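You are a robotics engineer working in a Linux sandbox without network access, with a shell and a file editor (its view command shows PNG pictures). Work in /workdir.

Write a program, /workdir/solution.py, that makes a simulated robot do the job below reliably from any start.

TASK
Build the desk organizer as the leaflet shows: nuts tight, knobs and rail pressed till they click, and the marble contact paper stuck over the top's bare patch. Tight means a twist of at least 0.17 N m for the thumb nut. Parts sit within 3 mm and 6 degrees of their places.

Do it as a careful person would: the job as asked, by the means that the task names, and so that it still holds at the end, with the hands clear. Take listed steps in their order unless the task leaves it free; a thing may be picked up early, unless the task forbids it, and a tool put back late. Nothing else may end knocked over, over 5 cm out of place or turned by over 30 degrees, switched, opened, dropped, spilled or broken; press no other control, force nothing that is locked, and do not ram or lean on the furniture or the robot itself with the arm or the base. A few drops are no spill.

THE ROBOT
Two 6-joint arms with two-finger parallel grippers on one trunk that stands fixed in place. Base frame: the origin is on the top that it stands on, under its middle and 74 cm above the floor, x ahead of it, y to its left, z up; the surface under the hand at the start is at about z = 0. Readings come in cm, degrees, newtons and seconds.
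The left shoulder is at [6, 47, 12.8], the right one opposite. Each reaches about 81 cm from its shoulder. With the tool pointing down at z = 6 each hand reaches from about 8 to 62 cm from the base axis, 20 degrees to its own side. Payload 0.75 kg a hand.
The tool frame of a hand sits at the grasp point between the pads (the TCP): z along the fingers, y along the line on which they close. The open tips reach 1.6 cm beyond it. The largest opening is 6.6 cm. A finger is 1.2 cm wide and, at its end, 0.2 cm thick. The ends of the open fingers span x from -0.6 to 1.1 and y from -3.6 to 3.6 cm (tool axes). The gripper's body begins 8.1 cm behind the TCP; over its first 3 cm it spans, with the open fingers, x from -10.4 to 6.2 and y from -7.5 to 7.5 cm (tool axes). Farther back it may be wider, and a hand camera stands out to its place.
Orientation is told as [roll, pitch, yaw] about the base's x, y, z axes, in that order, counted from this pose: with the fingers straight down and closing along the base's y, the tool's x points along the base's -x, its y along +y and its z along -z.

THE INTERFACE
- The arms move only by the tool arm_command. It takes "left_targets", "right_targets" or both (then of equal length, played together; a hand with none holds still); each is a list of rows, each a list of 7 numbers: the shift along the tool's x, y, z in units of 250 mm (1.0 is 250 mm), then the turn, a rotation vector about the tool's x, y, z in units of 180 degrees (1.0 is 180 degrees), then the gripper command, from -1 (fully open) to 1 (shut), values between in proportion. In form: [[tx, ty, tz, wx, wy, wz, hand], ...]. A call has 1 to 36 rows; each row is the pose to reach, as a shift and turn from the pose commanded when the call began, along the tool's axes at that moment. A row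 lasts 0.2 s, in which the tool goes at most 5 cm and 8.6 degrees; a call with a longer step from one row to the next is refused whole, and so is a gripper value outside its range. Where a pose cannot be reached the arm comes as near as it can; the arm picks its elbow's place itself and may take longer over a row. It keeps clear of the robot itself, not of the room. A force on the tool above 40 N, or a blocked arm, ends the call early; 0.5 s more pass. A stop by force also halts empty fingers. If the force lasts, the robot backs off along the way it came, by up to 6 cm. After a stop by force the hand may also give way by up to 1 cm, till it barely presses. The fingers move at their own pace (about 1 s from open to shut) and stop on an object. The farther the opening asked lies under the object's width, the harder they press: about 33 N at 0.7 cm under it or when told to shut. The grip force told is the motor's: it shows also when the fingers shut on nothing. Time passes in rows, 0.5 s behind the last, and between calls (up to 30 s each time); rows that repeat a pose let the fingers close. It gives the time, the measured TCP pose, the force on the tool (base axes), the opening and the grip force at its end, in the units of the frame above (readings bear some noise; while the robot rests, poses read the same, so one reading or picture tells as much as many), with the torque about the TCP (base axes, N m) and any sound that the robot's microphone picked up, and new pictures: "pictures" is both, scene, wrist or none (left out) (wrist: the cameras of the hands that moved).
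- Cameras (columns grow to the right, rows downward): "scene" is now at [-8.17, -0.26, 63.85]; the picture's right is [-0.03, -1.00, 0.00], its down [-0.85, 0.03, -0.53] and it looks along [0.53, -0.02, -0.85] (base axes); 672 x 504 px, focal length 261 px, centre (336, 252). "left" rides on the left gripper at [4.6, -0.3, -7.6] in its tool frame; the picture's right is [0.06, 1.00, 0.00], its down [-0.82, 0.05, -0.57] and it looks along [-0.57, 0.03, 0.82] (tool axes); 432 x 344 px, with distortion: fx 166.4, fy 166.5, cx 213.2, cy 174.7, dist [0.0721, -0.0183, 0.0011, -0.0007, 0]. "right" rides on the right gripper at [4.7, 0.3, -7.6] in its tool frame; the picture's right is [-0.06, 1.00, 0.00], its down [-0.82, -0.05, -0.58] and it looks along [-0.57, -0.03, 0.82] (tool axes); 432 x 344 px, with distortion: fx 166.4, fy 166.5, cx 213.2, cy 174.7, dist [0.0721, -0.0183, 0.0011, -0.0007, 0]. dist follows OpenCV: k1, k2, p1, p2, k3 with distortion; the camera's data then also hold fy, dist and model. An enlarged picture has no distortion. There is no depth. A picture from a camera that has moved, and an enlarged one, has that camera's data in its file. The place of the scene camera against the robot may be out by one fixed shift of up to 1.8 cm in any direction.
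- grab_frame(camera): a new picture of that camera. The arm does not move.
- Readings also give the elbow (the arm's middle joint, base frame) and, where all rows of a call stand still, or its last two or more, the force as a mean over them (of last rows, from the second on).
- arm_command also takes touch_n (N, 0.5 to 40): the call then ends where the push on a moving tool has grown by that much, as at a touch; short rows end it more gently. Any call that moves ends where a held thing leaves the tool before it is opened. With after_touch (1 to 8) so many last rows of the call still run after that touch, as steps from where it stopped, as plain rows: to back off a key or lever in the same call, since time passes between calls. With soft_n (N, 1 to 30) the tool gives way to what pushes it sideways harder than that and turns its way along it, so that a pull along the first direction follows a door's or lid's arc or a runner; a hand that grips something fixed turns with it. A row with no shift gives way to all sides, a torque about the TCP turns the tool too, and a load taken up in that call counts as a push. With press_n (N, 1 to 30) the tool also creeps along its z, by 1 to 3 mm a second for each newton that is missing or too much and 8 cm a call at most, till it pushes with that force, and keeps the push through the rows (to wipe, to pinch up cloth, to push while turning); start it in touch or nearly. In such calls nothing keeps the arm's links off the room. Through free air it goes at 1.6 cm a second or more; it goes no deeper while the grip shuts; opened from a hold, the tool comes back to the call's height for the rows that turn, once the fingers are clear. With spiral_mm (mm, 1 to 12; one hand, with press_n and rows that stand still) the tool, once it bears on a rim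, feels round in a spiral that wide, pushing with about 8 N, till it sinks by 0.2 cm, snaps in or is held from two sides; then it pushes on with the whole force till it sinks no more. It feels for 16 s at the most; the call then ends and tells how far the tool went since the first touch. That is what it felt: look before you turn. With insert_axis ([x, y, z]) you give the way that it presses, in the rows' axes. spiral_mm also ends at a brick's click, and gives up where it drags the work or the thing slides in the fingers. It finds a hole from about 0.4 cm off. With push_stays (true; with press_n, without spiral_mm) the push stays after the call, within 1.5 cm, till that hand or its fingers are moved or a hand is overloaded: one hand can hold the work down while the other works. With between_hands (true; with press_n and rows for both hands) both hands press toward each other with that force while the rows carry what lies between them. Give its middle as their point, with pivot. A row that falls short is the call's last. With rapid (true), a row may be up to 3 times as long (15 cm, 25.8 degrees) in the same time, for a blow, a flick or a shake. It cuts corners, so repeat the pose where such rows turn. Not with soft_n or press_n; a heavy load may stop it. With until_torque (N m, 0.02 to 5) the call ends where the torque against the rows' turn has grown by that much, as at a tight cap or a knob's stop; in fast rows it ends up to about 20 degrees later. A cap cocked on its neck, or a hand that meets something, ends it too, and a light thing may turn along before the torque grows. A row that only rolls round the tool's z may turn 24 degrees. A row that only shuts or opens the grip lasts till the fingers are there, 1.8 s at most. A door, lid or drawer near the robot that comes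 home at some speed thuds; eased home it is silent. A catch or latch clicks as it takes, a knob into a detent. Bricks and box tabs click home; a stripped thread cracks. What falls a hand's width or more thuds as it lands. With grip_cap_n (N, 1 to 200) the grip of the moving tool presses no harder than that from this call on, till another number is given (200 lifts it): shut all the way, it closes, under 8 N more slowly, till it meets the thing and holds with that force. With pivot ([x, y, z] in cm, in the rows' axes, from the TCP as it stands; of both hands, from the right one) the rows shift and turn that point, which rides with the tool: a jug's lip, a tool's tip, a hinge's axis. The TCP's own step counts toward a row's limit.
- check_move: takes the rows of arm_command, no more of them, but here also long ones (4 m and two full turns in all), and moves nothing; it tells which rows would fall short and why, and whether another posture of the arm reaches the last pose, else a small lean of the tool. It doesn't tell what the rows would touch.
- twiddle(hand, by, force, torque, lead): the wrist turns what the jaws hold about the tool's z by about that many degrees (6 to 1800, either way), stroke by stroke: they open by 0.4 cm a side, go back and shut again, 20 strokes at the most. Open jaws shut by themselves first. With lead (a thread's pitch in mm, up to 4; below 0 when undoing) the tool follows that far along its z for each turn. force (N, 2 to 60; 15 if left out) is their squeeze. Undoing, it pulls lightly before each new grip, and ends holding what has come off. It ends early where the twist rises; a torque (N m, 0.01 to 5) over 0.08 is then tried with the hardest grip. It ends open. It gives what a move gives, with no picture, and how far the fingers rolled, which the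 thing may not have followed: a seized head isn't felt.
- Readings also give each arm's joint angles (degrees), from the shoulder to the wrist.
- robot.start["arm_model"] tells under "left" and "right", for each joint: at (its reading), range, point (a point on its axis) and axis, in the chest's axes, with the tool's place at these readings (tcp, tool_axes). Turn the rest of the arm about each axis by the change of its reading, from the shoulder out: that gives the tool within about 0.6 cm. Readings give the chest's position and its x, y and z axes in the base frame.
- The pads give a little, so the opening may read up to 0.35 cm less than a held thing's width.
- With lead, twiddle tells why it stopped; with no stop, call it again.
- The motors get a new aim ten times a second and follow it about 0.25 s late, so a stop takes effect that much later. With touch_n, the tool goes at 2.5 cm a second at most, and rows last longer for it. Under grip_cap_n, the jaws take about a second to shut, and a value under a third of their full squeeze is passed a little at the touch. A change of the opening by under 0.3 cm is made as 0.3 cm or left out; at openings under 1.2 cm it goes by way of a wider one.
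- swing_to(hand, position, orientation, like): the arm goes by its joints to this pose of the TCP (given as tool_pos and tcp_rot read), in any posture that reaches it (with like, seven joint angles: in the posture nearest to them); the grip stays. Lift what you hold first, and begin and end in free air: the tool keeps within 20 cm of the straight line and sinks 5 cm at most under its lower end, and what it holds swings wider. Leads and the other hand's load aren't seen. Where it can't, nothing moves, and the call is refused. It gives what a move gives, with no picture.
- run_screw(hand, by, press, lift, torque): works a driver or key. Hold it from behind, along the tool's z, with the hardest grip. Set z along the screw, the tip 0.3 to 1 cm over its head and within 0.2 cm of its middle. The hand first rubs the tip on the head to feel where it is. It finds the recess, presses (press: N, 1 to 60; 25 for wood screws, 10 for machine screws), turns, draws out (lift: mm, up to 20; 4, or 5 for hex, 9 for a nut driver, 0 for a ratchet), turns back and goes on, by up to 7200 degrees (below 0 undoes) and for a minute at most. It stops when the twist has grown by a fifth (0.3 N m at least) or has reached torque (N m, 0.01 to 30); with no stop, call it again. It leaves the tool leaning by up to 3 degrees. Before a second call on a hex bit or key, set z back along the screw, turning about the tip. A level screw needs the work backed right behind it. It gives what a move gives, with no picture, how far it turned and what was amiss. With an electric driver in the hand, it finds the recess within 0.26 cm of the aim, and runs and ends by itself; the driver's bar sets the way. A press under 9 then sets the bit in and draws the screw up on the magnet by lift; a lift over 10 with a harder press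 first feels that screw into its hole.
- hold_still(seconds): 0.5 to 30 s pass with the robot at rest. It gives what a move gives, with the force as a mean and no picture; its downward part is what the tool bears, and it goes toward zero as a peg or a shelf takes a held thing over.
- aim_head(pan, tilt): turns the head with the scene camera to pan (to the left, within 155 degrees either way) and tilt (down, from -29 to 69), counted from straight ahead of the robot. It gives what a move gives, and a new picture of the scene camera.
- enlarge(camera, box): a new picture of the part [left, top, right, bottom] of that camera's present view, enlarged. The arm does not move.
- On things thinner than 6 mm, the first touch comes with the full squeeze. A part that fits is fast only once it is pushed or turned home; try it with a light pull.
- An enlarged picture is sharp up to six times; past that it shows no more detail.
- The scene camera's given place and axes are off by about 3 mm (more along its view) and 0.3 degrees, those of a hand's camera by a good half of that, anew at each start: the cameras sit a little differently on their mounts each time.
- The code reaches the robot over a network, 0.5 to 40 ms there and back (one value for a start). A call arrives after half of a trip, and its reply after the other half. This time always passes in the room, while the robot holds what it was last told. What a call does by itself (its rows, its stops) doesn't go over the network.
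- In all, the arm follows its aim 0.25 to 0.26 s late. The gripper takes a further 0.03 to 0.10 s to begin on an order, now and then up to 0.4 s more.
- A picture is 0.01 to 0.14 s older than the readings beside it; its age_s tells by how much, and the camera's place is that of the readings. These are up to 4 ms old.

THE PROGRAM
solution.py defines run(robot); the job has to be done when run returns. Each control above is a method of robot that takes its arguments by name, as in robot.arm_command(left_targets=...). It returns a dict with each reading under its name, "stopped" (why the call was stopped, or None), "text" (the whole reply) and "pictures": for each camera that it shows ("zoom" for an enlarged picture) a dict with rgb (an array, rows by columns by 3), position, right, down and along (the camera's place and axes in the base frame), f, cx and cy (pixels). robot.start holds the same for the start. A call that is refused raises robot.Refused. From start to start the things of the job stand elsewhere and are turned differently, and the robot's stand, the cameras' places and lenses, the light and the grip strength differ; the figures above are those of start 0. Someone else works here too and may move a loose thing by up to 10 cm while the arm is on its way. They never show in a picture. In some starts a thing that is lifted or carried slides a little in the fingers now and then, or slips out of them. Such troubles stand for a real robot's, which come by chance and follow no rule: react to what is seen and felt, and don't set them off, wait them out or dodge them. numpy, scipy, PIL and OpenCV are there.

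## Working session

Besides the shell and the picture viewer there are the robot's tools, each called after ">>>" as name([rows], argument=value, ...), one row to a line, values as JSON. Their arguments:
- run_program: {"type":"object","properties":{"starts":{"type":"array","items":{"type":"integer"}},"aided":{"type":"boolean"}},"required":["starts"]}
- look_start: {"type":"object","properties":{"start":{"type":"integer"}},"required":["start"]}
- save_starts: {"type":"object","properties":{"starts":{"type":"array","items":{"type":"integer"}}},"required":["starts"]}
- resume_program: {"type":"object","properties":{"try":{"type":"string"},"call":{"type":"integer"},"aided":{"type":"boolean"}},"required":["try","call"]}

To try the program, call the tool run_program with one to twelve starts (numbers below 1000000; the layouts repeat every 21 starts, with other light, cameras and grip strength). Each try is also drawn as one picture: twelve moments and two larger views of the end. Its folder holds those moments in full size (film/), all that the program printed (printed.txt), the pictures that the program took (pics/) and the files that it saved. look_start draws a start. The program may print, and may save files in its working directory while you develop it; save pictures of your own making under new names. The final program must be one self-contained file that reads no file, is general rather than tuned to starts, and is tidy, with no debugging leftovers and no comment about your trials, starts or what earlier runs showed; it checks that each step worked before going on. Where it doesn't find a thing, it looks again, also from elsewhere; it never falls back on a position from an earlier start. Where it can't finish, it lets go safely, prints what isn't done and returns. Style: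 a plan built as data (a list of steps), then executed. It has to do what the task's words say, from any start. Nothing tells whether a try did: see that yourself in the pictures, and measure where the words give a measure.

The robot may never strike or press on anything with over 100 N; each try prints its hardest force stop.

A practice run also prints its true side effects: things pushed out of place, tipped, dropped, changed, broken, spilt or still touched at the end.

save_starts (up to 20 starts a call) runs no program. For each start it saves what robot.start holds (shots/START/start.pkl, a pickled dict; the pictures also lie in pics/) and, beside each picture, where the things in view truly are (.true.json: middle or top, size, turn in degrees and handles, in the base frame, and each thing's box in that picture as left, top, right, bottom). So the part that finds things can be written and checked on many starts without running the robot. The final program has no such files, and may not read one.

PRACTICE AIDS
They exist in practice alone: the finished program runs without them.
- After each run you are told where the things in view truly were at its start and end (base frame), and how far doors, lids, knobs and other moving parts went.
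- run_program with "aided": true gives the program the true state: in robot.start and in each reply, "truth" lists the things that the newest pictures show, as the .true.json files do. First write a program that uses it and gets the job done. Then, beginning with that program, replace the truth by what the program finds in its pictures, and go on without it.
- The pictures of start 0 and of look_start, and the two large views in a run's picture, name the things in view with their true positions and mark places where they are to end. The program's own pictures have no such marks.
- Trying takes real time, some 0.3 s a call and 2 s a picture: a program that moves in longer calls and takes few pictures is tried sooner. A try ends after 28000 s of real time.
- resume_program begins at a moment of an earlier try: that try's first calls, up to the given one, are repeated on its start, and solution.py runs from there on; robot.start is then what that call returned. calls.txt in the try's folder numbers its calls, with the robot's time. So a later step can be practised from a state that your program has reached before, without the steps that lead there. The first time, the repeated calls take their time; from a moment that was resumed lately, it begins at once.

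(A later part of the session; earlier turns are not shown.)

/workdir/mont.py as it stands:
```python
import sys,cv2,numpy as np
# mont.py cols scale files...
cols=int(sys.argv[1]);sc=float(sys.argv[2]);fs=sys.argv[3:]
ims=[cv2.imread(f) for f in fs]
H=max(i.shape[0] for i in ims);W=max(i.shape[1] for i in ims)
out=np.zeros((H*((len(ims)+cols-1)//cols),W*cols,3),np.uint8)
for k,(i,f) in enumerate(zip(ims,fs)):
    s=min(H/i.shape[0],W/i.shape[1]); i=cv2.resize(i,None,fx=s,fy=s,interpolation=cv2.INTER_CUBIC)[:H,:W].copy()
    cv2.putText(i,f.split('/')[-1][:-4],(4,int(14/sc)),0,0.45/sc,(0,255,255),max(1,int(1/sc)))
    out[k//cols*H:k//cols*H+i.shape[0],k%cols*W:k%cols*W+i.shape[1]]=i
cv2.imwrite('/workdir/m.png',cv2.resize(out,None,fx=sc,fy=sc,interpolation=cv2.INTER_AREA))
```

```bash
cd /workdir; cat src/g_skills.py; cat notes.sh
```

```text
from f_plan import *


# ----------------------------------------------------------------------------
# Taking parts up, carrying them, and lining them up with their seats.
# ----------------------------------------------------------------------------

def approach(desk, stop, T, opening=None):
    """Travels to a pose in free air next to a stop; the hand returns there if anything goes wrong."""
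    desk.last_stop, path = stop, stop.arm.follow([T], stop.q)
    if path is None:
        raise OutOfReach(f"the {stop.arm.name} arm does not reach that far")
    desk.travel(stop.arm, path[-1], opening, rest=1)
    stop.arm.exit = [T]


def confirm(desk, part, arm):
    """Takes a close look at a part that the hand is about to grip."""
    views = [desk.look(part.corners(), eye, 1.5) for eye in (arm, None)]
    if not desk.measure(views, {part: 1.0}):
        if part is not desk.base and not desk.holder(part):
            desk.lose(part)
            hunt(desk, desk.look(part.corners(), arm, 4), [arm, None], [part.kind])
        raise Trouble(f"the {part.kind} is not where it was")
    if part.kind == "drawer":
        place, support = part.pose, part.support
        desk.put(part, place @ turn(EZ, 180))
        if desk.measure(views, {part: 0.5}, support + 0.03):
            raise Trouble("the drawer is the other way round")
        desk.put(part, place)


def pick(desk, part, stop):
    """Takes a part from where it rests, or from the other hand."""
    arm, hold, giver = stop.arm, stop.hold, desk.holder(part)
    if not giver:
        desk.put(part, stop.place)
        desk.retire(arm.partner)
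    approach(desk, stop, stop.tool @ shift(z=-8 if part is desk.base else -3.5), min(hold.opening + 1.5, OPEN))
    confirm(desk, part, arm)
    part.home = part.home or Site([part.pose])
    T = part.pose @ hold.tool
    arm.opening = hold.opening
    arm.move(T @ shift(z=-3), T, speed=6)
    arm.settle(T, PAD, tolerance(T[:3, 2], 0.08, 0.15, 0.7), 2)
    width = arm.grip(0.0)
    note('  gripped', part.kind, width, twist_of(inv(T) @ arm.tool))
    if abs(width - hold.width + 0.1) > 0.3:
        arm.grip(hold.opening)
        raise Trouble(f"the fingers missed the {part.kind}")
    part.grasp = twist(twist_of(inv(arm.tool) @ T) * [1, 0, 1, 0, 1, 0]) @ inv(hold.tool)
    if part is desk.base:
        part.grasp = turn_about(PAD, EX, -BASE_DROOP * hold.tool[1, 0]) @ part.grasp
    part.seat, arm.held, arm.hold, arm.exit = None, part, hold, [stop.way[-1] @ T]
    if giver:
        let_go(desk, giver, part)
    arm.move(*(move @ T for move in stop.way), speed=6)


def let_go(desk, arm, part):
    """Opens the fingers, wider where there is room, and draws them back."""
    roomy = [opening for opening in np.minimum(arm.hold.opening + np.array([0.7, 1.4]), OPEN)
             if min(desk.clearances(arm, [arm.q], opening, but=[part]).values()) > 0.5]
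    arm.held, arm.exit = None, []
    arm.grip(max(roomy, default=arm.hold.opening))
    arm.back_off(8 if part is desk.base else 3.5)


def set_down(desk, part, stop):
    arm = stop.arm
    approach(desk, stop, lifted(stop.tool, 7 if part is desk.base else 4))
    desk.measure([desk.look(part.corners(), eye, 1.5) for eye in (arm, None)], {part: 1.3})
    T = stop.place @ inv(part.grasp)
    if part.kind in PANELS:
        arm.settle(lifted(T, 2), apply(inv(T), stop.place[:3, 3] * [1, 1, 0]), tolerance(EZ, 0.06, 0.15, 0.5))
        arm.move(lifted(T, 1.2), speed=2)
    else:
        arm.settle(lifted(T, 2), PAD, tolerance(EZ, 0.5, 0.5, 2), 2)
    arm.settle(lifted(T, 0.3), PAD, tolerance(EZ, 0.2, 0.1, 0.7), 3)
    arm.nudge(PAD, [-0.45 * EZ], tolerance(EZ, 0.03, 0.1, 0.7))
    let_go(desk, arm, part)
    desk.put(part, stop.place)


def work_space(place):
    """The box round the base, at this pose, that is to stay free of loose parts."""
    return place @ shift(y=-6), np.array([17.0, 15.0, 30.0])


def present_hold(arm):
    """The hand's hold as it is after the part has slid in the fingers."""
    return arm.hold if arm.held.kind == "paper" else replace(arm.hold, tool=inv(arm.held.grasp))


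def park(desk, part, avoid, holds=None, turns=None):
    """Puts a part, held or not, on a free spot outside these boxes; a panel goes back into the rack if it can."""
    arm = desk.holder(part)
    takes = [] if arm else [take for take in all_stops(desk, part, take_site(part, holds), desk.arms, 4) if not take.blockers]
    spots = [part.home] * (part.kind in PANELS) + free_spots(desk, part, [part.pose[:3, 3]], 20, avoid, turns)
    for limit, spot, take in itertools.product((5, 25), spots, takes[:10] or [None]):
        down = (take or arm) and best_stop(desk, take.arm if take else arm, part, take.hold if take else present_hold(arm), spot, limit)
        if down and not down.blockers:
            note('park', part.kind, part.pose[:2, 3], down.place[:2, 3])
            if take:
                pick(desk, part, take)
            return set_down(desk, part, down)
    raise Trouble(f"the {part.kind} cannot be put out of the way")


def fetch(desk, kind, site):
    """Gets a loose part of this kind into a hold in which it can be left at the site. Gives the part and that stop."""
    avoid = [work_space(site.places[0] if kind == "base" else desk.base.pose)]
    for arm in desk.arms:
        if arm.held:
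            fits = arm.held.kind == kind and arm.hold in site.holds
            leave = fits and best_stop(desk, arm, arm.held, present_hold(arm), site, 7.0 if kind in SMALL else 99.0)
            if leave and not leave.blockers:
                return arm.held, leave
            park(desk, arm.held, avoid)
    if not desk.loose(kind):
        find(desk, kind)
    for _ in range(8):
        astray = [part for part in desk.loose(kind) if gap(part.pose, site.places[0])[0] < 4]
        legs = [(*best_leg(desk, part, site), part) for part in astray or desk.loose(kind)]
        cost, stops, direct, part = min(legs, key=lambda leg: leg[0], default=(0, [None], False, None))
        if stops[0] is None and part and part.toppled:
            turns = [turn(EZ, yaw) @ lifted(stance, 0.2) for stance in (FALLEN[kind][0], resting(kind, turn(EX, 105)))
                     for yaw in (-90, -60, -120)]
            park(desk, part, [(desk.base.pose, [21, 12, 30]), (part.pose, [3, 3, 3])], RIGHTING[kind], turns)
            desk.lose(part)
            find(desk, kind)
            continue
        if stops[0] is None:
            desk.parts = [part for part in desk.parts if part is desk.base or part not in desk.loose(kind)]
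            desk.lost ^= {kind}
            raise Trouble(f"no {kind} is in sight and within reach")
        take, *passing, leave = stops
        note('leg', kind, direct, take.arm.name, cost, take.hold.cost, *(stop.q for stop in stops), [p.kind for p in take.blockers + leave.blockers])
        if take.blockers or leave.blockers:
            park(desk, (take.blockers + leave.blockers)[0], avoid + take.shadow() + leave.shadow())
            continue
        pick(desk, part, take)
        if passing:
            approach(desk, passing[0], passing[0].tool)
            pick(desk, part, passing[1])
        if direct:
            return part, leave
        set_down(desk, part, leave)
    raise Trouble(f"the {kind} cannot be brought into a good hold")


def reach_for(desk, part, holds, way=(), arms=None, lead=np.eye(4)):
    """Brings an empty hand next to the easiest of these holds on a seated part, and gives that stop."""
    stops = all_stops(desk, part, Site([part.pose], list(way), holds, beside=bool(arms)), arms or desk.arms, 0.0)
    if not stops:
        raise Trouble(f"the {part.kind} is out of reach")
    stop = stops[0]
    note('reach', part.kind, stop.arm.name, stop.cost, stop.q, [p.kind for p in stop.blockers])
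    if not arms:
        for blocker in stop.blockers:
            park(desk, blocker, [work_space(desk.base.pose), *stop.shadow()])
        desk.retire(stop.arm.partner)
    approach(desk, stop, lead @ stop.tool @ shift(z=-3), stop.hold.opening)
    return stop


def press(arm, point, way, forces):
    """Pushes harder and harder till a snap has been heard, and eases off. Tells whether it has."""
    for force in forces:
        if "snap" not in arm.heard:
            reply = arm.push(point, force * way)
            note('  press', force, arm.tool[:3, 3], reply[arm.name + '_contact_force'], arm.heard)
    arm.push(point, 0 * way)
    return "snap" in arm.heard


class Fitting:
    """A part that is fetched and held before its seat on a host. Offsets count in the seat's axes."""

    def __init__(self, desk, kind, host, seat):
        site = seat_site(kind, host.pose @ seat)
        self.part, self.stop = fetch(desk, kind, site)
        self.desk, self.host, self.arm, self.seat = desk, host, self.stop.arm, seat @ self.stop.spin
        self.helper, self.eyes, self.planned, self.arm.heard = self.arm.partner, [self.arm, None], self.place, ""
        desk.retire(self.helper)
        approach(desk, self.stop, site.way[-1] @ self.stop.tool)

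    @property
    def place(self):
        return self.host.pose @ self.seat

    def tool(self, offset=np.eye(4)):
        return self.place @ offset @ inv(self.part.grasp)

    def offset(self, point=(0, 0, 0)):
        return apply(inv(self.place) @ self.part.pose, point) - point

    def watch(self, points, side):
        """Lets the other hand look on as well, if it can."""
        self.focus = apply(self.place, points)
        if self.desk.watch(self.helper, self.focus, side, beside=self.stop.path[:3]):
            self.eyes[1] = self.helper

    def look(self, doubt=0.3, border=3.5, least=FOUND):
        views = [self.desk.look(self.focus, eye, border) for eye in self.eyes]
        for doubt, least in ((doubt, least), (1.0, FOUND), (2.5, FOUND)):
            hosts = {self.host: 0.5 * doubt} if self.host.kind == "drawer" else {}
            if self.desk.measure(views, {self.desk.base: 0.5 * doubt, **hosts, self.part: doubt}, least):
                return note('  seen', twist_of(inv(self.place) @ self.part.pose))
        raise Trouble(f"the {self.part.kind} or its seat is not to be seen")

    def line_up(self, offset, across, angle=0.6, point=(0, 0, 0)):
        T = self.tool(offset)
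        if gap(T, self.arm.tool)[0] > 0.35:
            self.arm.move(T, speed=5)
        self.arm.settle(T, apply(self.part.grasp, point), tolerance(self.place[:3, 2], across, 0.1, angle))
        note('  lined', twist_of(inv(self.place @ offset) @ self.part.pose))

    def aim(self, height, angle=0.6, border=3.5):
        """Lines the part up by eye, that high over its seat."""
        for doubt in (1.3, 0.3):
            self.look(doubt, border)
            self.line_up(shift(z=height), 0.035, angle)

    def hover(self, height, **options):
        self.arm.exit.insert(0, self.tool(shift(z=height + 0.8)))
        self.arm.move(self.arm.exit[0], rest=1)
        self.watch(self.part.corners(shift(z=height)), self.place[:3, 0] if self.part.kind == "rail" else self.arm.tool[:3, 1])
        self.aim(height, **options)

    def circle(self, radius, wiggle=0.0):
        """Leads the part once round the axis of its seat, bearing on lightly and turning it to and fro by wiggle degrees."""
        axes, home = self.place[:3, :3], -self.offset() * [1, 1, 0] - 0.1 * EZ
        ring = [np.append(axes @ (home + radius * np.array([np.cos(a), np.sin(a), 0])), wiggle * np.sin(2 * a) * axes[:, 2])
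                for a in np.radians(np.arange(0, 361, 45))]
        self.arm.nudge(self.part.grasp[:3, 3], ring + [axes @ home], tolerance(axes[:, 2], 0.03, 0.1, 0.3 if wiggle else 2.0))

    def feel_in(self, rim, depth, wiggle=0.0):
        """Lowers the part along its z onto the rim of its hole and circles there till it has sunk by depth."""
        axis = self.place[:3, 2]
        self.arm.nudge(self.part.grasp[:3, 3], [axis * (rim - 0.5 - self.offset()[2])], tolerance(axis, 0.03, 0.1, 0.3 if wiggle else 2.0))
        for radius in (0.2, 0.3, 0.4, 0.5):
            note('  feel', self.offset())
            if self.offset()[2] > rim - depth:
                self.circle(radius, wiggle)
        if self.offset()[2] > rim - depth:
            raise Trouble(f"the {self.part.kind} did not find its way in")

    def release(self, offset=np.eye(4)):
        """Notes that the part now rests on the organizer, this far from its seat."""
        self.arm.held = None
        self.part.seat = inv(self.desk.base.pose) @ self.place @ offset
        self.desk.set_base(self.desk.base.pose)

    def let_go(self, offset=np.eye(4)):
        self.release(offset)
        let_go(self.desk, self.arm, self.part)
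# notes.sh FROM TO RUN...
a=$1;b=$2;shift;shift
for d in "$@"; do echo == $d; awk -v a=$a -v b=$b 'BEGIN{k=a} /^####/{k=$2} k>=a&&k<=b' runs/$d/notes.txt | grep -vE '^cal|^errors|\[fit|^(left|right)_|^chest|^head|  measure|^ *~|^ *\^|^$|Traceback|devrun|step.skill|raise Tr|^ *File |return perform|step.bring|step.finish' | sed 's/  */ /g;s/\[ /[/g;s/ \]/]/g;s/\b0\./\./g' | cut -c1-170; done
```

```bash
cd /workdir; ls runs/061_start{84,85,88,95,100,101}/snap | head -70 | tr '\n' ' '; python3 mont.py 2 1.0 $(for s in 84 88 95 100 101 85; do ls runs/061_start$s/snap/*fail* | tail -1; done); python3 -c "
import cv2;print(cv2.imread('m.png').shape)"
```

```text
runs/061_start100/snap: 127_fail.pkl 127_fail.png 144_fail.pkl 144_fail.png 402_fail.pkl 402_fail.png 408_fail.pkl 408_fail.png 414_fail.pkl 414_fail.png 426_fail.pkl 426_fail.png 432_fail.pkl 432_fail.png 444_fail.pkl 444_fail.png 470_fail.pkl 470_fail.png  runs/061_start101/snap: 069_fail.pkl 069_fail.png 092_fail.pkl 092_fail.png 115_fail.pkl 115_fail.png 138_fail.pkl 138_fail.png 161_fail.pkl 161_fail.png 184_fail.pkl 184_fail.png 207_fail.pkl 207_fail.png  runs/061_start84/snap: 307_fail.pkl 307_fail.png 323_fail.pkl 323_fail.png 362_fail.pkl 362_fail.png 375_fail.pkl 375_fail.png 405_fail.pkl 405_fail.png 422_fail.pkl 422_fail.png 454_fail.pkl 454_fail.png 472_fail.pkl 472_fail.png 503_fail.pkl 503_fail.png 522_fail.pkl 522_fail.png 552_fail.pkl 552_fail.png  runs/061_start85/snap: 328_fail.pkl 328_fail.png 425_fail.pkl 425_fail.png 453_fail.pkl 453_fail.png 472_fail.pkl 472_fail.png 500_fail.pkl (1512, 1344, 3)
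```

View /workdir/m.png

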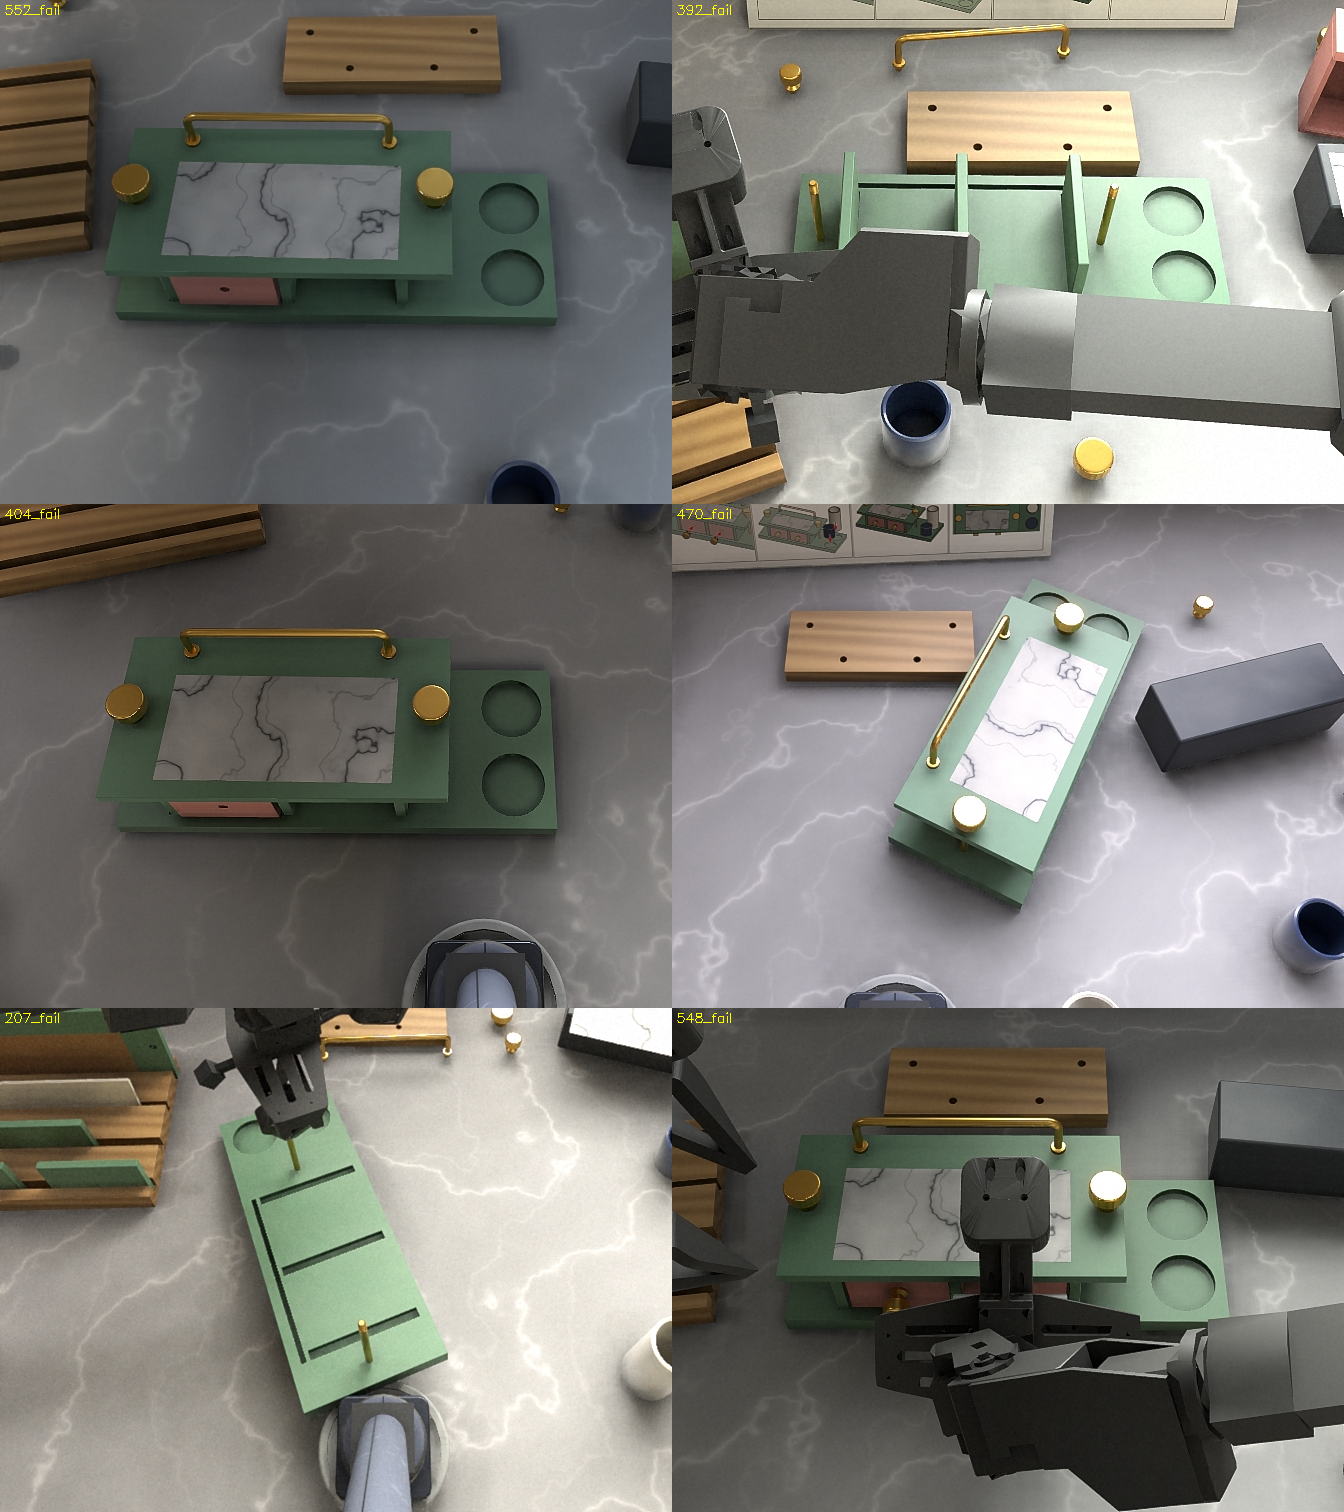

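```bash
cd /workdir; sh notes.sh 1 5 061_start88 | grep -vE "way |lined|seen|trial" | head -60 | cut -c1-150
```

```text
== 061_start88
#### 1 set out the base call 72 t 116.8 real 442 cpu 64
leg base True right .07 .0 [46.89 16.42 106.19 2.76 57.35 43.88] [49.46 24.27 93.56 2.76 62.16 46.73] []
 gripped base .53 [.15 .01 .24 .26 .17 .2]
 TRUE base [34. -5.9 4.2] yaw -90 tilt 0 [.0, 8.4]
#### 2 fit the left upright call 99 t 172.8 real 652 cpu 100
leg upright True left 1.49 1.25 [66.72 3.47 120.3 -.59 55.73 -1.28] [59.12 30.08 78.85 -2.08 70.87 57.34] []
 gripped upright .68 [-.01 .03 .07 -.02 .09 -.28]
 down [.77 .17 1.07] [.78 .21 .59]
 TRUE upright [-32. -19.4 3.6] yaw 24 tilt 0 [.8, 6.4]
 TRUE upright [-11.2 .3 4.7] yaw 90 tilt 5 [1.6, 7.8]
 TRUE upright [-28.1 -12.6 3.6] yaw 24 tilt 0 [.8, 6.4]
 down [.38 .11 .96] [.38 .08 .64]
 TRUE upright [-32. -19.5 3.6] yaw 24 tilt 0 [.8, 6.4]
 TRUE upright [-11.2 -.1 4.7] yaw 89 tilt 4 [1.7, 7.7]
 TRUE upright [-28.1 -12.7 3.6] yaw 24 tilt 0 [.8, 6.4]
 down [.03 -.2 .06] [.03 -.12 -.03]
 sits upright [.03 -.03 1.16] .95
 TRUE upright [-31.95 -20.16 3.6] yaw 25 tilt 0 [.8, 6.4]
 TRUE upright [-11.4 -.3 3.8] yaw 90 tilt 0 [1.0, 6.6]
 TRUE upright [-28.17 -13.29 3.6] yaw 25 tilt 0 [.8, 6.4]
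#### 3 fit the middle upright call 185 t 253.8 real 804 cpu 106
leg upright True left .2 .11 [66.94 -25.03 150.89 -.1 38.16 -1.94] [65.97 43.77 55.54 -16.04 74.3 66.14] []
 gripped upright .68 [.09 -.01 .05 -.15 .33 .05]
 down [.05 .08 .03] [.05 .02 -.05]
 sits upright [.08 -.03 1.24] .95
 TRUE upright [-3.39 -.42 3.8] yaw 91 tilt 0 [1.0, 6.6]
 TRUE upright [-11.39 -.5 3.8] yaw 91 tilt 0 [1.0, 6.6]
 TRUE upright [-28.03 -14.09 3.6] yaw 26 tilt 0 [.8, 6.4]
#### 4 fit the right upright call 227 t 300.8 real 890 cpu 109
leg upright True right 4.98 2.25 [66.37 57.46 39.48 41.45 56.35 -64.84] [72.28 17.8 111.91 -55.55 53.57 109.3] []
 gripped upright .68 [-.07 -.05 .05 -. -.14 .02]
 down [-.04 .11 .06] [-.04 -.02 -.01]
 sits upright [.04 -.15 1.43] .95
 TRUE upright [-3.39 -.46 3.8] yaw 90 tilt 0 [1.0, 6.6]
 TRUE upright [-11.39 -.4 3.8] yaw 91 tilt 0 [1.0, 6.6]
 TRUE upright [4.61 -.42 3.8] yaw -90 tilt 0 [1.0, 6.6]
#### 5 fit the back panel call 272 t 359.3 real 991 cpu 115
leg back True left 7.41 .0 [51.55 5.33 117. -1.19 57.49 -16.04] [48.06 29.57 57.01 19.37 86.36 106.55] [58.07 13.65 75.06 3.18 68.77 -4.72] [36.06 23.
 tried back .84 [29.59 20.61 2.] [('back', .59), ('back', .59)]
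 tried back .82 [30.29 18.37 2.] [('back', .41), ('back', .41)]
 tried back .81 [34.02 9.22 2.] [('back', .48), ('back', .46)]
 tried back .73 [35.28 4.79 2.] [('back', .5), ('back', .5)]
 tried back .72 [28.95 23.14 2.] [('back', .53), ('back', .5)]
 tried back .67 [34.65 11.75 2.] [('back', .25), ('back', .28)]
 pick(desk, part, take)
 confirm(desk, part, arm)
d_arm.Trouble: the back is not where it was
 TRUE back [-29.1 -11.91 3.6] yaw 22 tilt 3 [.8, 6.4]
gone {'back'}
 tried back .82 [29.87 13.17 2.] [('back', .88), ('back', .88)]
leg back True right .83 .44 [78.63 48.27 52.06 -25.68 66.72 65.13] [40.46 24.91 92.02 33.81 46.28 -70.] []
 tried back .82 [54.99 21.78 2.] [('back', .33), ('back', .07)]
 tried back .75 [57.57 22.43 2.] [('back', .2), ('back', .32)]
 tried back .65 [46.58 18.55 2.] [('back', .07), ('back', .24)]
 tried back .65 [42.7 17.25 2.] [('back', .24), ('back', .16)]
 tried back .63 [59.06 19.04 2.] [('back', .32), ('back', .34), ('back', .28), ('back', .25)]
 tried back .58 [69.86 26.96 2.] [('back', .23), ('back', .35)]
 pick(desk, part, take)
 confirm(desk, part, arm)
```

```bash
cd /workdir; sh notes.sh 1 1 061_start95 | grep -vE "way |lined|seen" | tr '\n' ';' | sed 's/trial//g' | cut -c1-900; echo; sh notes.sh 16 17 061_start95 | grep -vE "way |lined|seen|tried" | head -14 | cut -c1-150;  sh notes.sh 16 17 061_start84 | grep -vE "way |lined|seen|tried|^ [a-z_.]*\(" | head -36 | cut -c1-150
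```

```text
== 061_start95;#### 1 set out the base call 82 t 122.2 real 451 cpu 67; [17.14 10.84] -90.19 [28.58]; [30. 1.] -90.0 [30.22]; [30. -2.] -90.0 [31.28]; [28. 3.] -90.0 [30.51]; [27. .] -90.0 [32.32]; [33. .] -90.0 [29.82]; [28. -4.] -90.0 [30.99]; [33. -3.] -90.0 [30.98]; [27. 6.] -90.0 [35.03]; [25. 2.] -90.0 [30.14]; [29. -7.] -90.0 [37.17]; [25. -2.] -90.0 [38.24]; [26. -6.] -90.0 [28.61]; TRUE base [17.2 11. 4.2] yaw -90 tilt 0 [.0, 8.4];

== 061_start95
#### 16 slide the left drawer in call 840 t 1078.2 real 2409 cpu 185
leg drawer True left 3.39 1.94 [46.36 52.59 56.54 63.49 40.86 -83.14] [105.28 -2.26 134.52 -36.23 60.05 -53.49] []
 gripped drawer .29 [-.07 .04 -.01 .02 -.17 -.19]
 sits drawer [.26 6.18 1.5] .72
reach drawer left 1.87 [110.95 5.14 124.63 -33.67 64.43 39.06] []
reach drawer left 1.29 [114.23 15.55 125.87 -50.31 71.16 54.93] []
 sits drawer [.09 .21 .44] .93
 TRUE drawer [42.6 32.8 4.9] yaw 81 tilt 0 [.0, 9.7]
 TRUE drawer [-7.4 -.4 4.] yaw 0 tilt 90 [1.6, 6.3]
#### 17 slide the right drawer in call 886 t 1152.3 real 2519 cpu 194
 job = Fitting(desk, kind, desk.base, seat)
 self.part, self.stop = fetch(desk, kind, site)
d_arm.Trouble: no drawer is in sight and within reach
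== 061_start84
#### 16 slide the left drawer in call 873 t 1082.8 real 2256 cpu 137
leg drawer False right 8.39 .0 [-4.79 16.86 92.3 4.76 70.02 -7.04] [78.87 25.26 78.53 4.89 75.06 56.6] []
 gripped drawer 4.66 [-.02 .1 -. .06 -.14 -.03]
 return self.play(path, speed, exact=True, **options)
 raise (OutOfReach if "short" in reply["stopped"] else Trouble)(f"the {self.name} arm was stopped: {reply['stopped']}")
d_arm.Trouble: the right arm was stopped: stopped in row 4 (right hand): the held thing left the tool; the commanded pose is now the measured one
 TRUE drawer [51.74 21.11 4.9] yaw 91 tilt 0 [.0, 9.7]
 TRUE drawer [34.68 24.11 4.9] yaw -109 tilt 0 [.0, 9.7]
gone {'drawer'}
leg drawer False right 8.57 .0 [17.18 26.81 76.42 4.84 75.89 34.93] [79.5 24.67 79.48 4.89 74.69 -122.77] []
 gripped drawer 4.66 [-.01 -.06 .24 -.05 .11 -.2]
 raise (OutOfReach if "short" in reply["stopped"] else Trouble)(f"the {self.name} arm was stopped: {reply['stopped']}")
d_arm.Trouble: the right arm was stopped: stopped in row 7 (right hand): the held thing left the tool; the commanded pose is now the measured one
 TRUE drawer [51.74 21.11 4.9] yaw 91 tilt 0 [.0, 9.7]
 TRUE drawer [33.98 36. 2.4] yaw 174 tilt 90 [.0, 4.7]
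gone {'drawer'}
leg drawer True right 8.4 1.7 [20.68 43.13 81.84 -56.33 94.39 127.21] [80.96 45.35 53.71 -15.33 78.02 -96.33] ['knob']
park knob [19.56 10.14] [20. 28.5]
 gripped knob 1.63 [.07 .18 .24 -.01 .15 -.01]
leg drawer True right 4.4 1.7 [20.68 43.13 81.84 -56.33 94.39 127.21] [80.96 45.35 53.71 -15.33 78.02 -96.33] []
 TRUE drawer [51.74 21.11 4.9] yaw 91 tilt 0 [.0, 9.7]
 TRUE drawer [33.98 36. 2.4] yaw 174 tilt 90 [.0, 4.7]
leg drawer False right 5.06 .44 [-5.22 .71 120.41 9.3 28.22 -11.03] [69.67 38.6 60.78 27.97 98.81 -132.7] []
d_arm.Trouble: the drawer is not where it was
 TRUE drawer [51.74 21.11 4.9] yaw 91 tilt 0 [.0, 9.7]
 TRUE drawer [33.98 36. 2.4] yaw 174 tilt 90 [.0, 4.7]
leg drawer True right 4.38 1.94 [19.49 38.89 83.95 -49.24 88.48 -54.76] [83.81 45.3 56.24 -25.79 76.92 89.47] []
 gripped drawer .29 [.24 -.14 -.13 .63 -.29 .46]
 sits drawer [.4 6.44 1.22] .73
reach drawer left 1.86 [89.18 11.21 115.97 -36.53 58.5 20.32] []
reach drawer left 1.41 [92.42 18.7 120.38 -60.6 62.62 -137.06] []
 sits drawer [.07 .21 .67] .95
 TRUE drawer [-7.39 -.53 4.] yaw 0 tilt 90 [1.6, 6.3]
 TRUE drawer [33.98 36. 2.4] yaw 174 tilt 90 [.0, 4.7]
#### 17 slide the right drawer in call 1026 t 1284.5 real 2561 cpu 198
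```

```bash
cd /workdir; sh notes.sh 16 17 061_start100 | grep -vE "way |lined|tried" | head -70 | cut -c1-170
```

```text
== 061_start100
#### 16 slide the left drawer in call 910 t 1209.4 real 2557 cpu 217
leg drawer True right 9.21 1.94 [-20.63 18.8 120.76 71.96 64.5 -133.09] [86.42 -7.42 140.6 -35.32 23.04 -122.18] ['knob']
park knob [18.28 -20.79] [20. -39.]
 gripped knob 1.62 [.02 .07 .14 .07 .13 .05]
leg drawer True right 5.21 1.94 [-20.63 18.8 120.76 71.96 64.5 -133.09] [86.42 -7.42 140.6 -35.32 23.04 -122.18] []
 gripped drawer .29 [.09 -.03 .01 .08 -.02 .02]
 seen [-.02 .3 11.24 -.38 .08 .46]
 seen [-.07 .13 10.36 .12 4.96 .73]
 seen [.39 .27 8.3 -.11 3.67 .08]
 seen [-.08 .08 6.35 -.05 .18 .14]
 sits drawer [.32 6.13 4.22] .72
reach drawer right 2.1 [84.34 -17.53 150.14 -33.01 22.65 -36.26] []
reach drawer right 2.21 [85.94 -6.03 157.7 48.29 -27.37 -26.28] []
 sits drawer [. -. .] .0
 sits2 drawer [.06 .15 .52] .93
 TRUE drawer [29.02 4.69 4.9] yaw -168 tilt 0 [.0, 9.7]
 TRUE drawer [-7.45 -.53 4.] yaw 0 tilt 90 [1.6, 6.3]
#### 17 slide the right drawer in call 978 t 1332.8 real 2702 cpu 238
leg drawer True right 1.6 .11 [8.29 30.76 120.56 -50.94 -71.14 -66.96] [47.66 -1.69 127.58 17.02 57.82 70.78] []
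 gripped drawer .83 [.06 .01 .09 -.15 -.14 -.16]
 desk.travel(stop.arm, path[-1], opening, rest=1)
 arm.play(path, np.interp(rooms, [1.5, 4.5], [8, 24]), rest)
 raise (OutOfReach if "short" in reply["stopped"] else Trouble)(f"the {self.name} arm was stopped: {reply['stopped']}")
d_arm.Trouble: the right arm was stopped: stopped in row 4 (right hand): the force on the tool passed its limit at 42 N (the readings are from after the stop); the comman
 TRUE drawer [.58 -13.2 7.3] yaw -1 tilt 107 [2.7, 11.8]
 TRUE drawer [-7.45 -.53 4.] yaw 0 tilt 90 [1.6, 6.3]
 desk.travel(stop.arm, path[-1], opening, rest=1)
 arm.play(path, np.interp(rooms, [1.5, 4.5], [8, 24]), rest)
 raise (OutOfReach if "short" in reply["stopped"] else Trouble)(f"the {self.name} arm was stopped: {reply['stopped']}")
d_arm.Trouble: the right arm was stopped: stopped in row 16 (right hand): the force on the tool passed its limit at 42 N (the readings are from after the stop); the comma
 TRUE drawer [1.21 -12.69 7.7] yaw -4 tilt 104 [3.3, 12.1]
 TRUE drawer [-7.45 -.53 4.] yaw 0 tilt 90 [1.6, 6.3]
 desk.travel(stop.arm, path[-1], opening, rest=1)
 arm.play(path, np.interp(rooms, [1.5, 4.5], [8, 24]), rest)
 raise (OutOfReach if "short" in reply["stopped"] else Trouble)(f"the {self.name} arm was stopped: {reply['stopped']}")
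d_arm.Trouble: the right arm was stopped: stopped in row 17 (right hand): the force on the tool passed its limit at 46 N (the readings are from after the stop); the comma
 TRUE drawer [2.05 -11.33 8.9] yaw -6 tilt 103 [4.5, 13.2]
 TRUE drawer [-7.36 -.54 4.] yaw 0 tilt 90 [1.6, 6.3]
park drawer [27.56 -49.92] [27.5 -49.5]
leg drawer True right 2.73 .11 [-9.78 -1.38 131.11 -8.76 63.26 156.08] [48.7 3.25 120.99 16.51 59.85 -110.4] []
 gripped drawer .83 [.02 .05 .01 -. -.02 .16]
 desk.travel(stop.arm, path[-1], opening, rest=1)
 arm.play(path, np.interp(rooms, [1.5, 4.5], [8, 24]), rest)
 raise (OutOfReach if "short" in reply["stopped"] else Trouble)(f"the {self.name} arm was stopped: {reply['stopped']}")
d_arm.Trouble: the right arm was stopped: stopped in row 16 (right hand): the force on the tool passed its limit at 47 N (the readings are from after the stop); the comma
 TRUE drawer [-.24 -12.14 7.7] yaw -2 tilt 98 [3.4, 12.0]
 TRUE drawer [-7.36 -.54 4.] yaw 0 tilt 90 [1.6, 6.3]
 desk.travel(stop.arm, path[-1], opening, rest=1)
 arm.play(path, np.interp(rooms, [1.5, 4.5], [8, 24]), rest)
 raise (OutOfReach if "short" in reply["stopped"] else Trouble)(f"the {self.name} arm was stopped: {reply['stopped']}")
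d_arm.Trouble: the right arm was stopped: stopped in row 5 (right hand): the force on the tool passed its limit at 47 N (the readings are from after the stop); the comman
 TRUE drawer [.65 -12.1 8.2] yaw -4 tilt 98 [3.9, 12.5]
 TRUE drawer [-7.36 -.54 4.] yaw 0 tilt 90 [1.6, 6.3]
 job.look(.8)
d_arm.Trouble: the drawer or its seat is not to be seen
 TRUE drawer [1.52 -11.35 8.8] yaw -5 tilt 98 [4.7, 12.9]
 TRUE drawer [-7.42 -.41 4.] yaw 0 tilt 90 [1.6, 6.3]
park drawer [24.04 -58.26] [26. -49.5]
leg drawer True right 1.19 .11 [-.46 -3.45 133.99 5.04 63.4 17.78] [67.54 2.91 121.75 -18.15 57.51 -73.95] []
 pick(desk, part, take)
 confirm(desk, part, arm)
d_arm.Trouble: the drawer is not where it was
 TRUE drawer [14.04 -34.82 2.4] yaw -180 tilt 90 [.0, 4.7]
 TRUE drawer [-7.42 -.41 4.] yaw 0 tilt 90 [1.6, 6.3]
 TRUE drawer [14.04 -34.82 2.4] yaw -180 tilt 90 [.0, 4.7]
 TRUE drawer [-7.42 -.41 4.] yaw 0 tilt 90 [1.6, 6.3]
```

```bash
cd /workdir; grep -nE "^(990|991|1001|1011|1037|1047) " runs/061_start100/log.txt | cut -c1-420; grep "TRUE base" runs/061_start100/notes.txt; python3 mont.py 2 1.0 runs/061_start100/snap/{402,408,426,444}_fail.png; sed -n 1,75p src/d_arm.py
```

```text
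990:990 t1364.7 arm_command {'right_targets': 36}  right joints allow a turn about the tool's z of: [100.0, -240.0]
991:991 t1366.1 arm_command {'right_targets': 4} stopped in row 4 (right hand): the force on the tool passed its limit at 42 N (the readings are from after the stop); the commanded pose is now the measured one right joints allow a turn about the tool's z of: [100.0, -240.0] | stops so far: 1, the hardest at 42 N | stopped in row 4 (right hand): the force on the tool passed its limit at 42 N (the readings are from aft
1001:1001 t1384.0 arm_command {'right_targets': 16} stopped in row 16 (right hand): the force on the tool passed its limit at 42 N (the readings are from after the stop); the commanded pose is now the measured one right joints allow a turn about the tool's z of: [280.0, -60.0] | stops so far: 2, the hardest at 42 N | stopped in row 16 (right hand): the force on the tool passed its limit at 42 N (the readings are from
1011:1011 t1401.3 arm_command {'right_targets': 17} stopped in row 17 (right hand): the force on the tool passed its limit at 46 N (the readings are from after the stop); the commanded pose is now the measured one right joints allow a turn about the tool's z of: [110.0, -240.0] | stops so far: 3, the hardest at 46 N | stopped in row 17 (right hand): the force on the tool passed its limit at 46 N (the readings are fro
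1037:1037 t1441.9 arm_command {'right_targets': 16} stopped in row 16 (right hand): the force on the tool passed its limit at 47 N (the readings are from after the stop); the commanded pose is now the measured one right joints allow a turn about the tool's z of: [290.0, -60.0] | stops so far: 4, the hardest at 47 N | stopped in row 16 (right hand): the force on the tool passed its limit at 47 N (the readings are from
1047:1047 t1459.7 arm_command {'right_targets': 5} stopped in row 5 (right hand): the force on the tool passed its limit at 47 N (the readings are from after the stop); the commanded pose is now the measured one right joints allow a turn about the tool's z of: [110.0, -240.0] | stops so far: 5, the hardest at 47 N | stopped in row 5 (right hand): the force on the tool passed its limit at 47 N (the readings are from a
  TRUE base [ 26.3 -12.    4.2] yaw -31 tilt 0 [0.0, 8.4]
from c_parts import *


# ----------------------------------------------------------------------------
# One arm: its calibration, its bulk, and moves that make up for sag and friction.
# ----------------------------------------------------------------------------

OPEN = 6.6
PAD = np.array([0.3, 0.0, 0.8])
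TIP = np.array([0.35, 0.0, 1.6])
CORNERS = np.array(list(itertools.product((-1, 1), repeat=3)), float)
# A finger in sections: z, x from, x to, and its inner and outer face counted from the pad.
FINGER = np.array([[1.6, -0.2, 0.85, 0.0, 0.25], [0.6, -0.6, 1.1, 0.0, 0.6], [-1.5, -1.3, 1.5, 0.2, 1.5],
                   [-4.5, -2.6, 2.5, 0.4, 2.6], [-6.5, -3.4, 2.9, 0.4, 2.9], [-8.1, -2.6, 2.4, 0.4, 2.9]])
# The rest of the hand, as boxes from corner to corner: slide, camera, camera mount and wrist.
HAND_BOXES = np.array([[[-2.8, -7.5, -11.3], [3.0, 7.5, -8.1]], [[3.0, -1.4, -9.8], [6.2, 1.4, -7.2]],
                       [[-10.9, -2.6, -14.5], [-2.8, 2.6, -9.6]], [[-3.0, -2.8, -23.0], [2.8, 2.8, -11.3]]])


class Trouble(Exception):
    """A step did not go as meant."""


class OutOfReach(Trouble):
    """An arm cannot go on in its posture."""


def finger_points(opening, side, levels=FINGER[:, 0]):
    low, high, inner, outer = (np.interp(-levels, -FINGER[:, 0], FINGER[:, k]) for k in range(1, 5))
    return np.concatenate([np.column_stack([x, side * (opening / 2 + y), levels])
                           for x in (low, (low + high) / 2, high) for y in (inner, outer)])


HAND_POINTS = np.concatenate([grid_points(low, high, 1.9) for low, high in HAND_BOXES])


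@functools.lru_cache(maxsize=None)
def hand_points(opening):
    """Points all over the hand, and the room that each of them needs."""
    levels = np.array([1.6, 1.1, 0.6, 0.0, -0.7, -1.5, -2.4, -3.4, -4.5, -5.5, -6.5])
    fingers = np.concatenate([finger_points(opening, side, levels) for side in (-1, 1)])
    return np.concatenate([fingers, HAND_POINTS]), np.append(0.025 * (1.6 - fingers[:, 2]), [0.8] * len(HAND_POINTS))


def hand_boxes(tool, opening):
    reach = opening / 2 + 2.5
    corners = [*HAND_BOXES, [[-2.6, -reach, -8.1], [2.5, reach, -1.5]], [[-1, 1.3 - reach, -1.5], [1.3, reach - 1.3, 1.6]]]
    return [(tool @ pose(np.mean(c, axis=0)), np.ptp(c, axis=0) / 2) for c in corners]


def beam(a, b, half_width):
    """The box around a link from a to b."""
    return frame((a + b) / 2, b - a, cross(EZ, b - a) + 1e-6), np.array([half_width, half_width, norm(b - a) / 2])


def tolerance(axis, across, along, angle):
    """Weights for errors in a pose: one for so many cm across or along an axis, or for so many degrees."""
    weights = np.diag([1 / across] * 3 + [1 / angle] * 3)
    weights[:3, :3] += np.outer(axis, axis) * (1 / along - 1 / across)
    return weights


class Arm:
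    # Unknowns of the calibration: joint offsets, shift and tilt of the arm's foot, pose of its camera.
    SPREAD = np.array([1.2, 0.6, 0.5, 3.5, 2.5, 2.5, 0.25, 0.25, 0.25, 0.1, 0.1, 0.17, 0.17, 0.25, 0.17, 0.17, 0.17])
    # Degrees by which each joint trails its command: through friction, and per newton metre of weight.
    BAND = np.array([0.2, 0.55, 0.3, 0.08, 0.06, 0.27])
    GIVE = np.array([0.7, 0.23, 0.23, 1.0, 0.64, 1.4])
    REST = np.array([-20.0, -25.0, 92.0, 0.0, 110.0, 0.0])

    def __init__(self, robot, name):
        self.robot, self.name = robot, name
        start = robot.start
        self.kin = Kinematics(start["arm_model"][name], np.array(start["chest position"]))
        self.errors = np.zeros(len(self.SPREAD))
```

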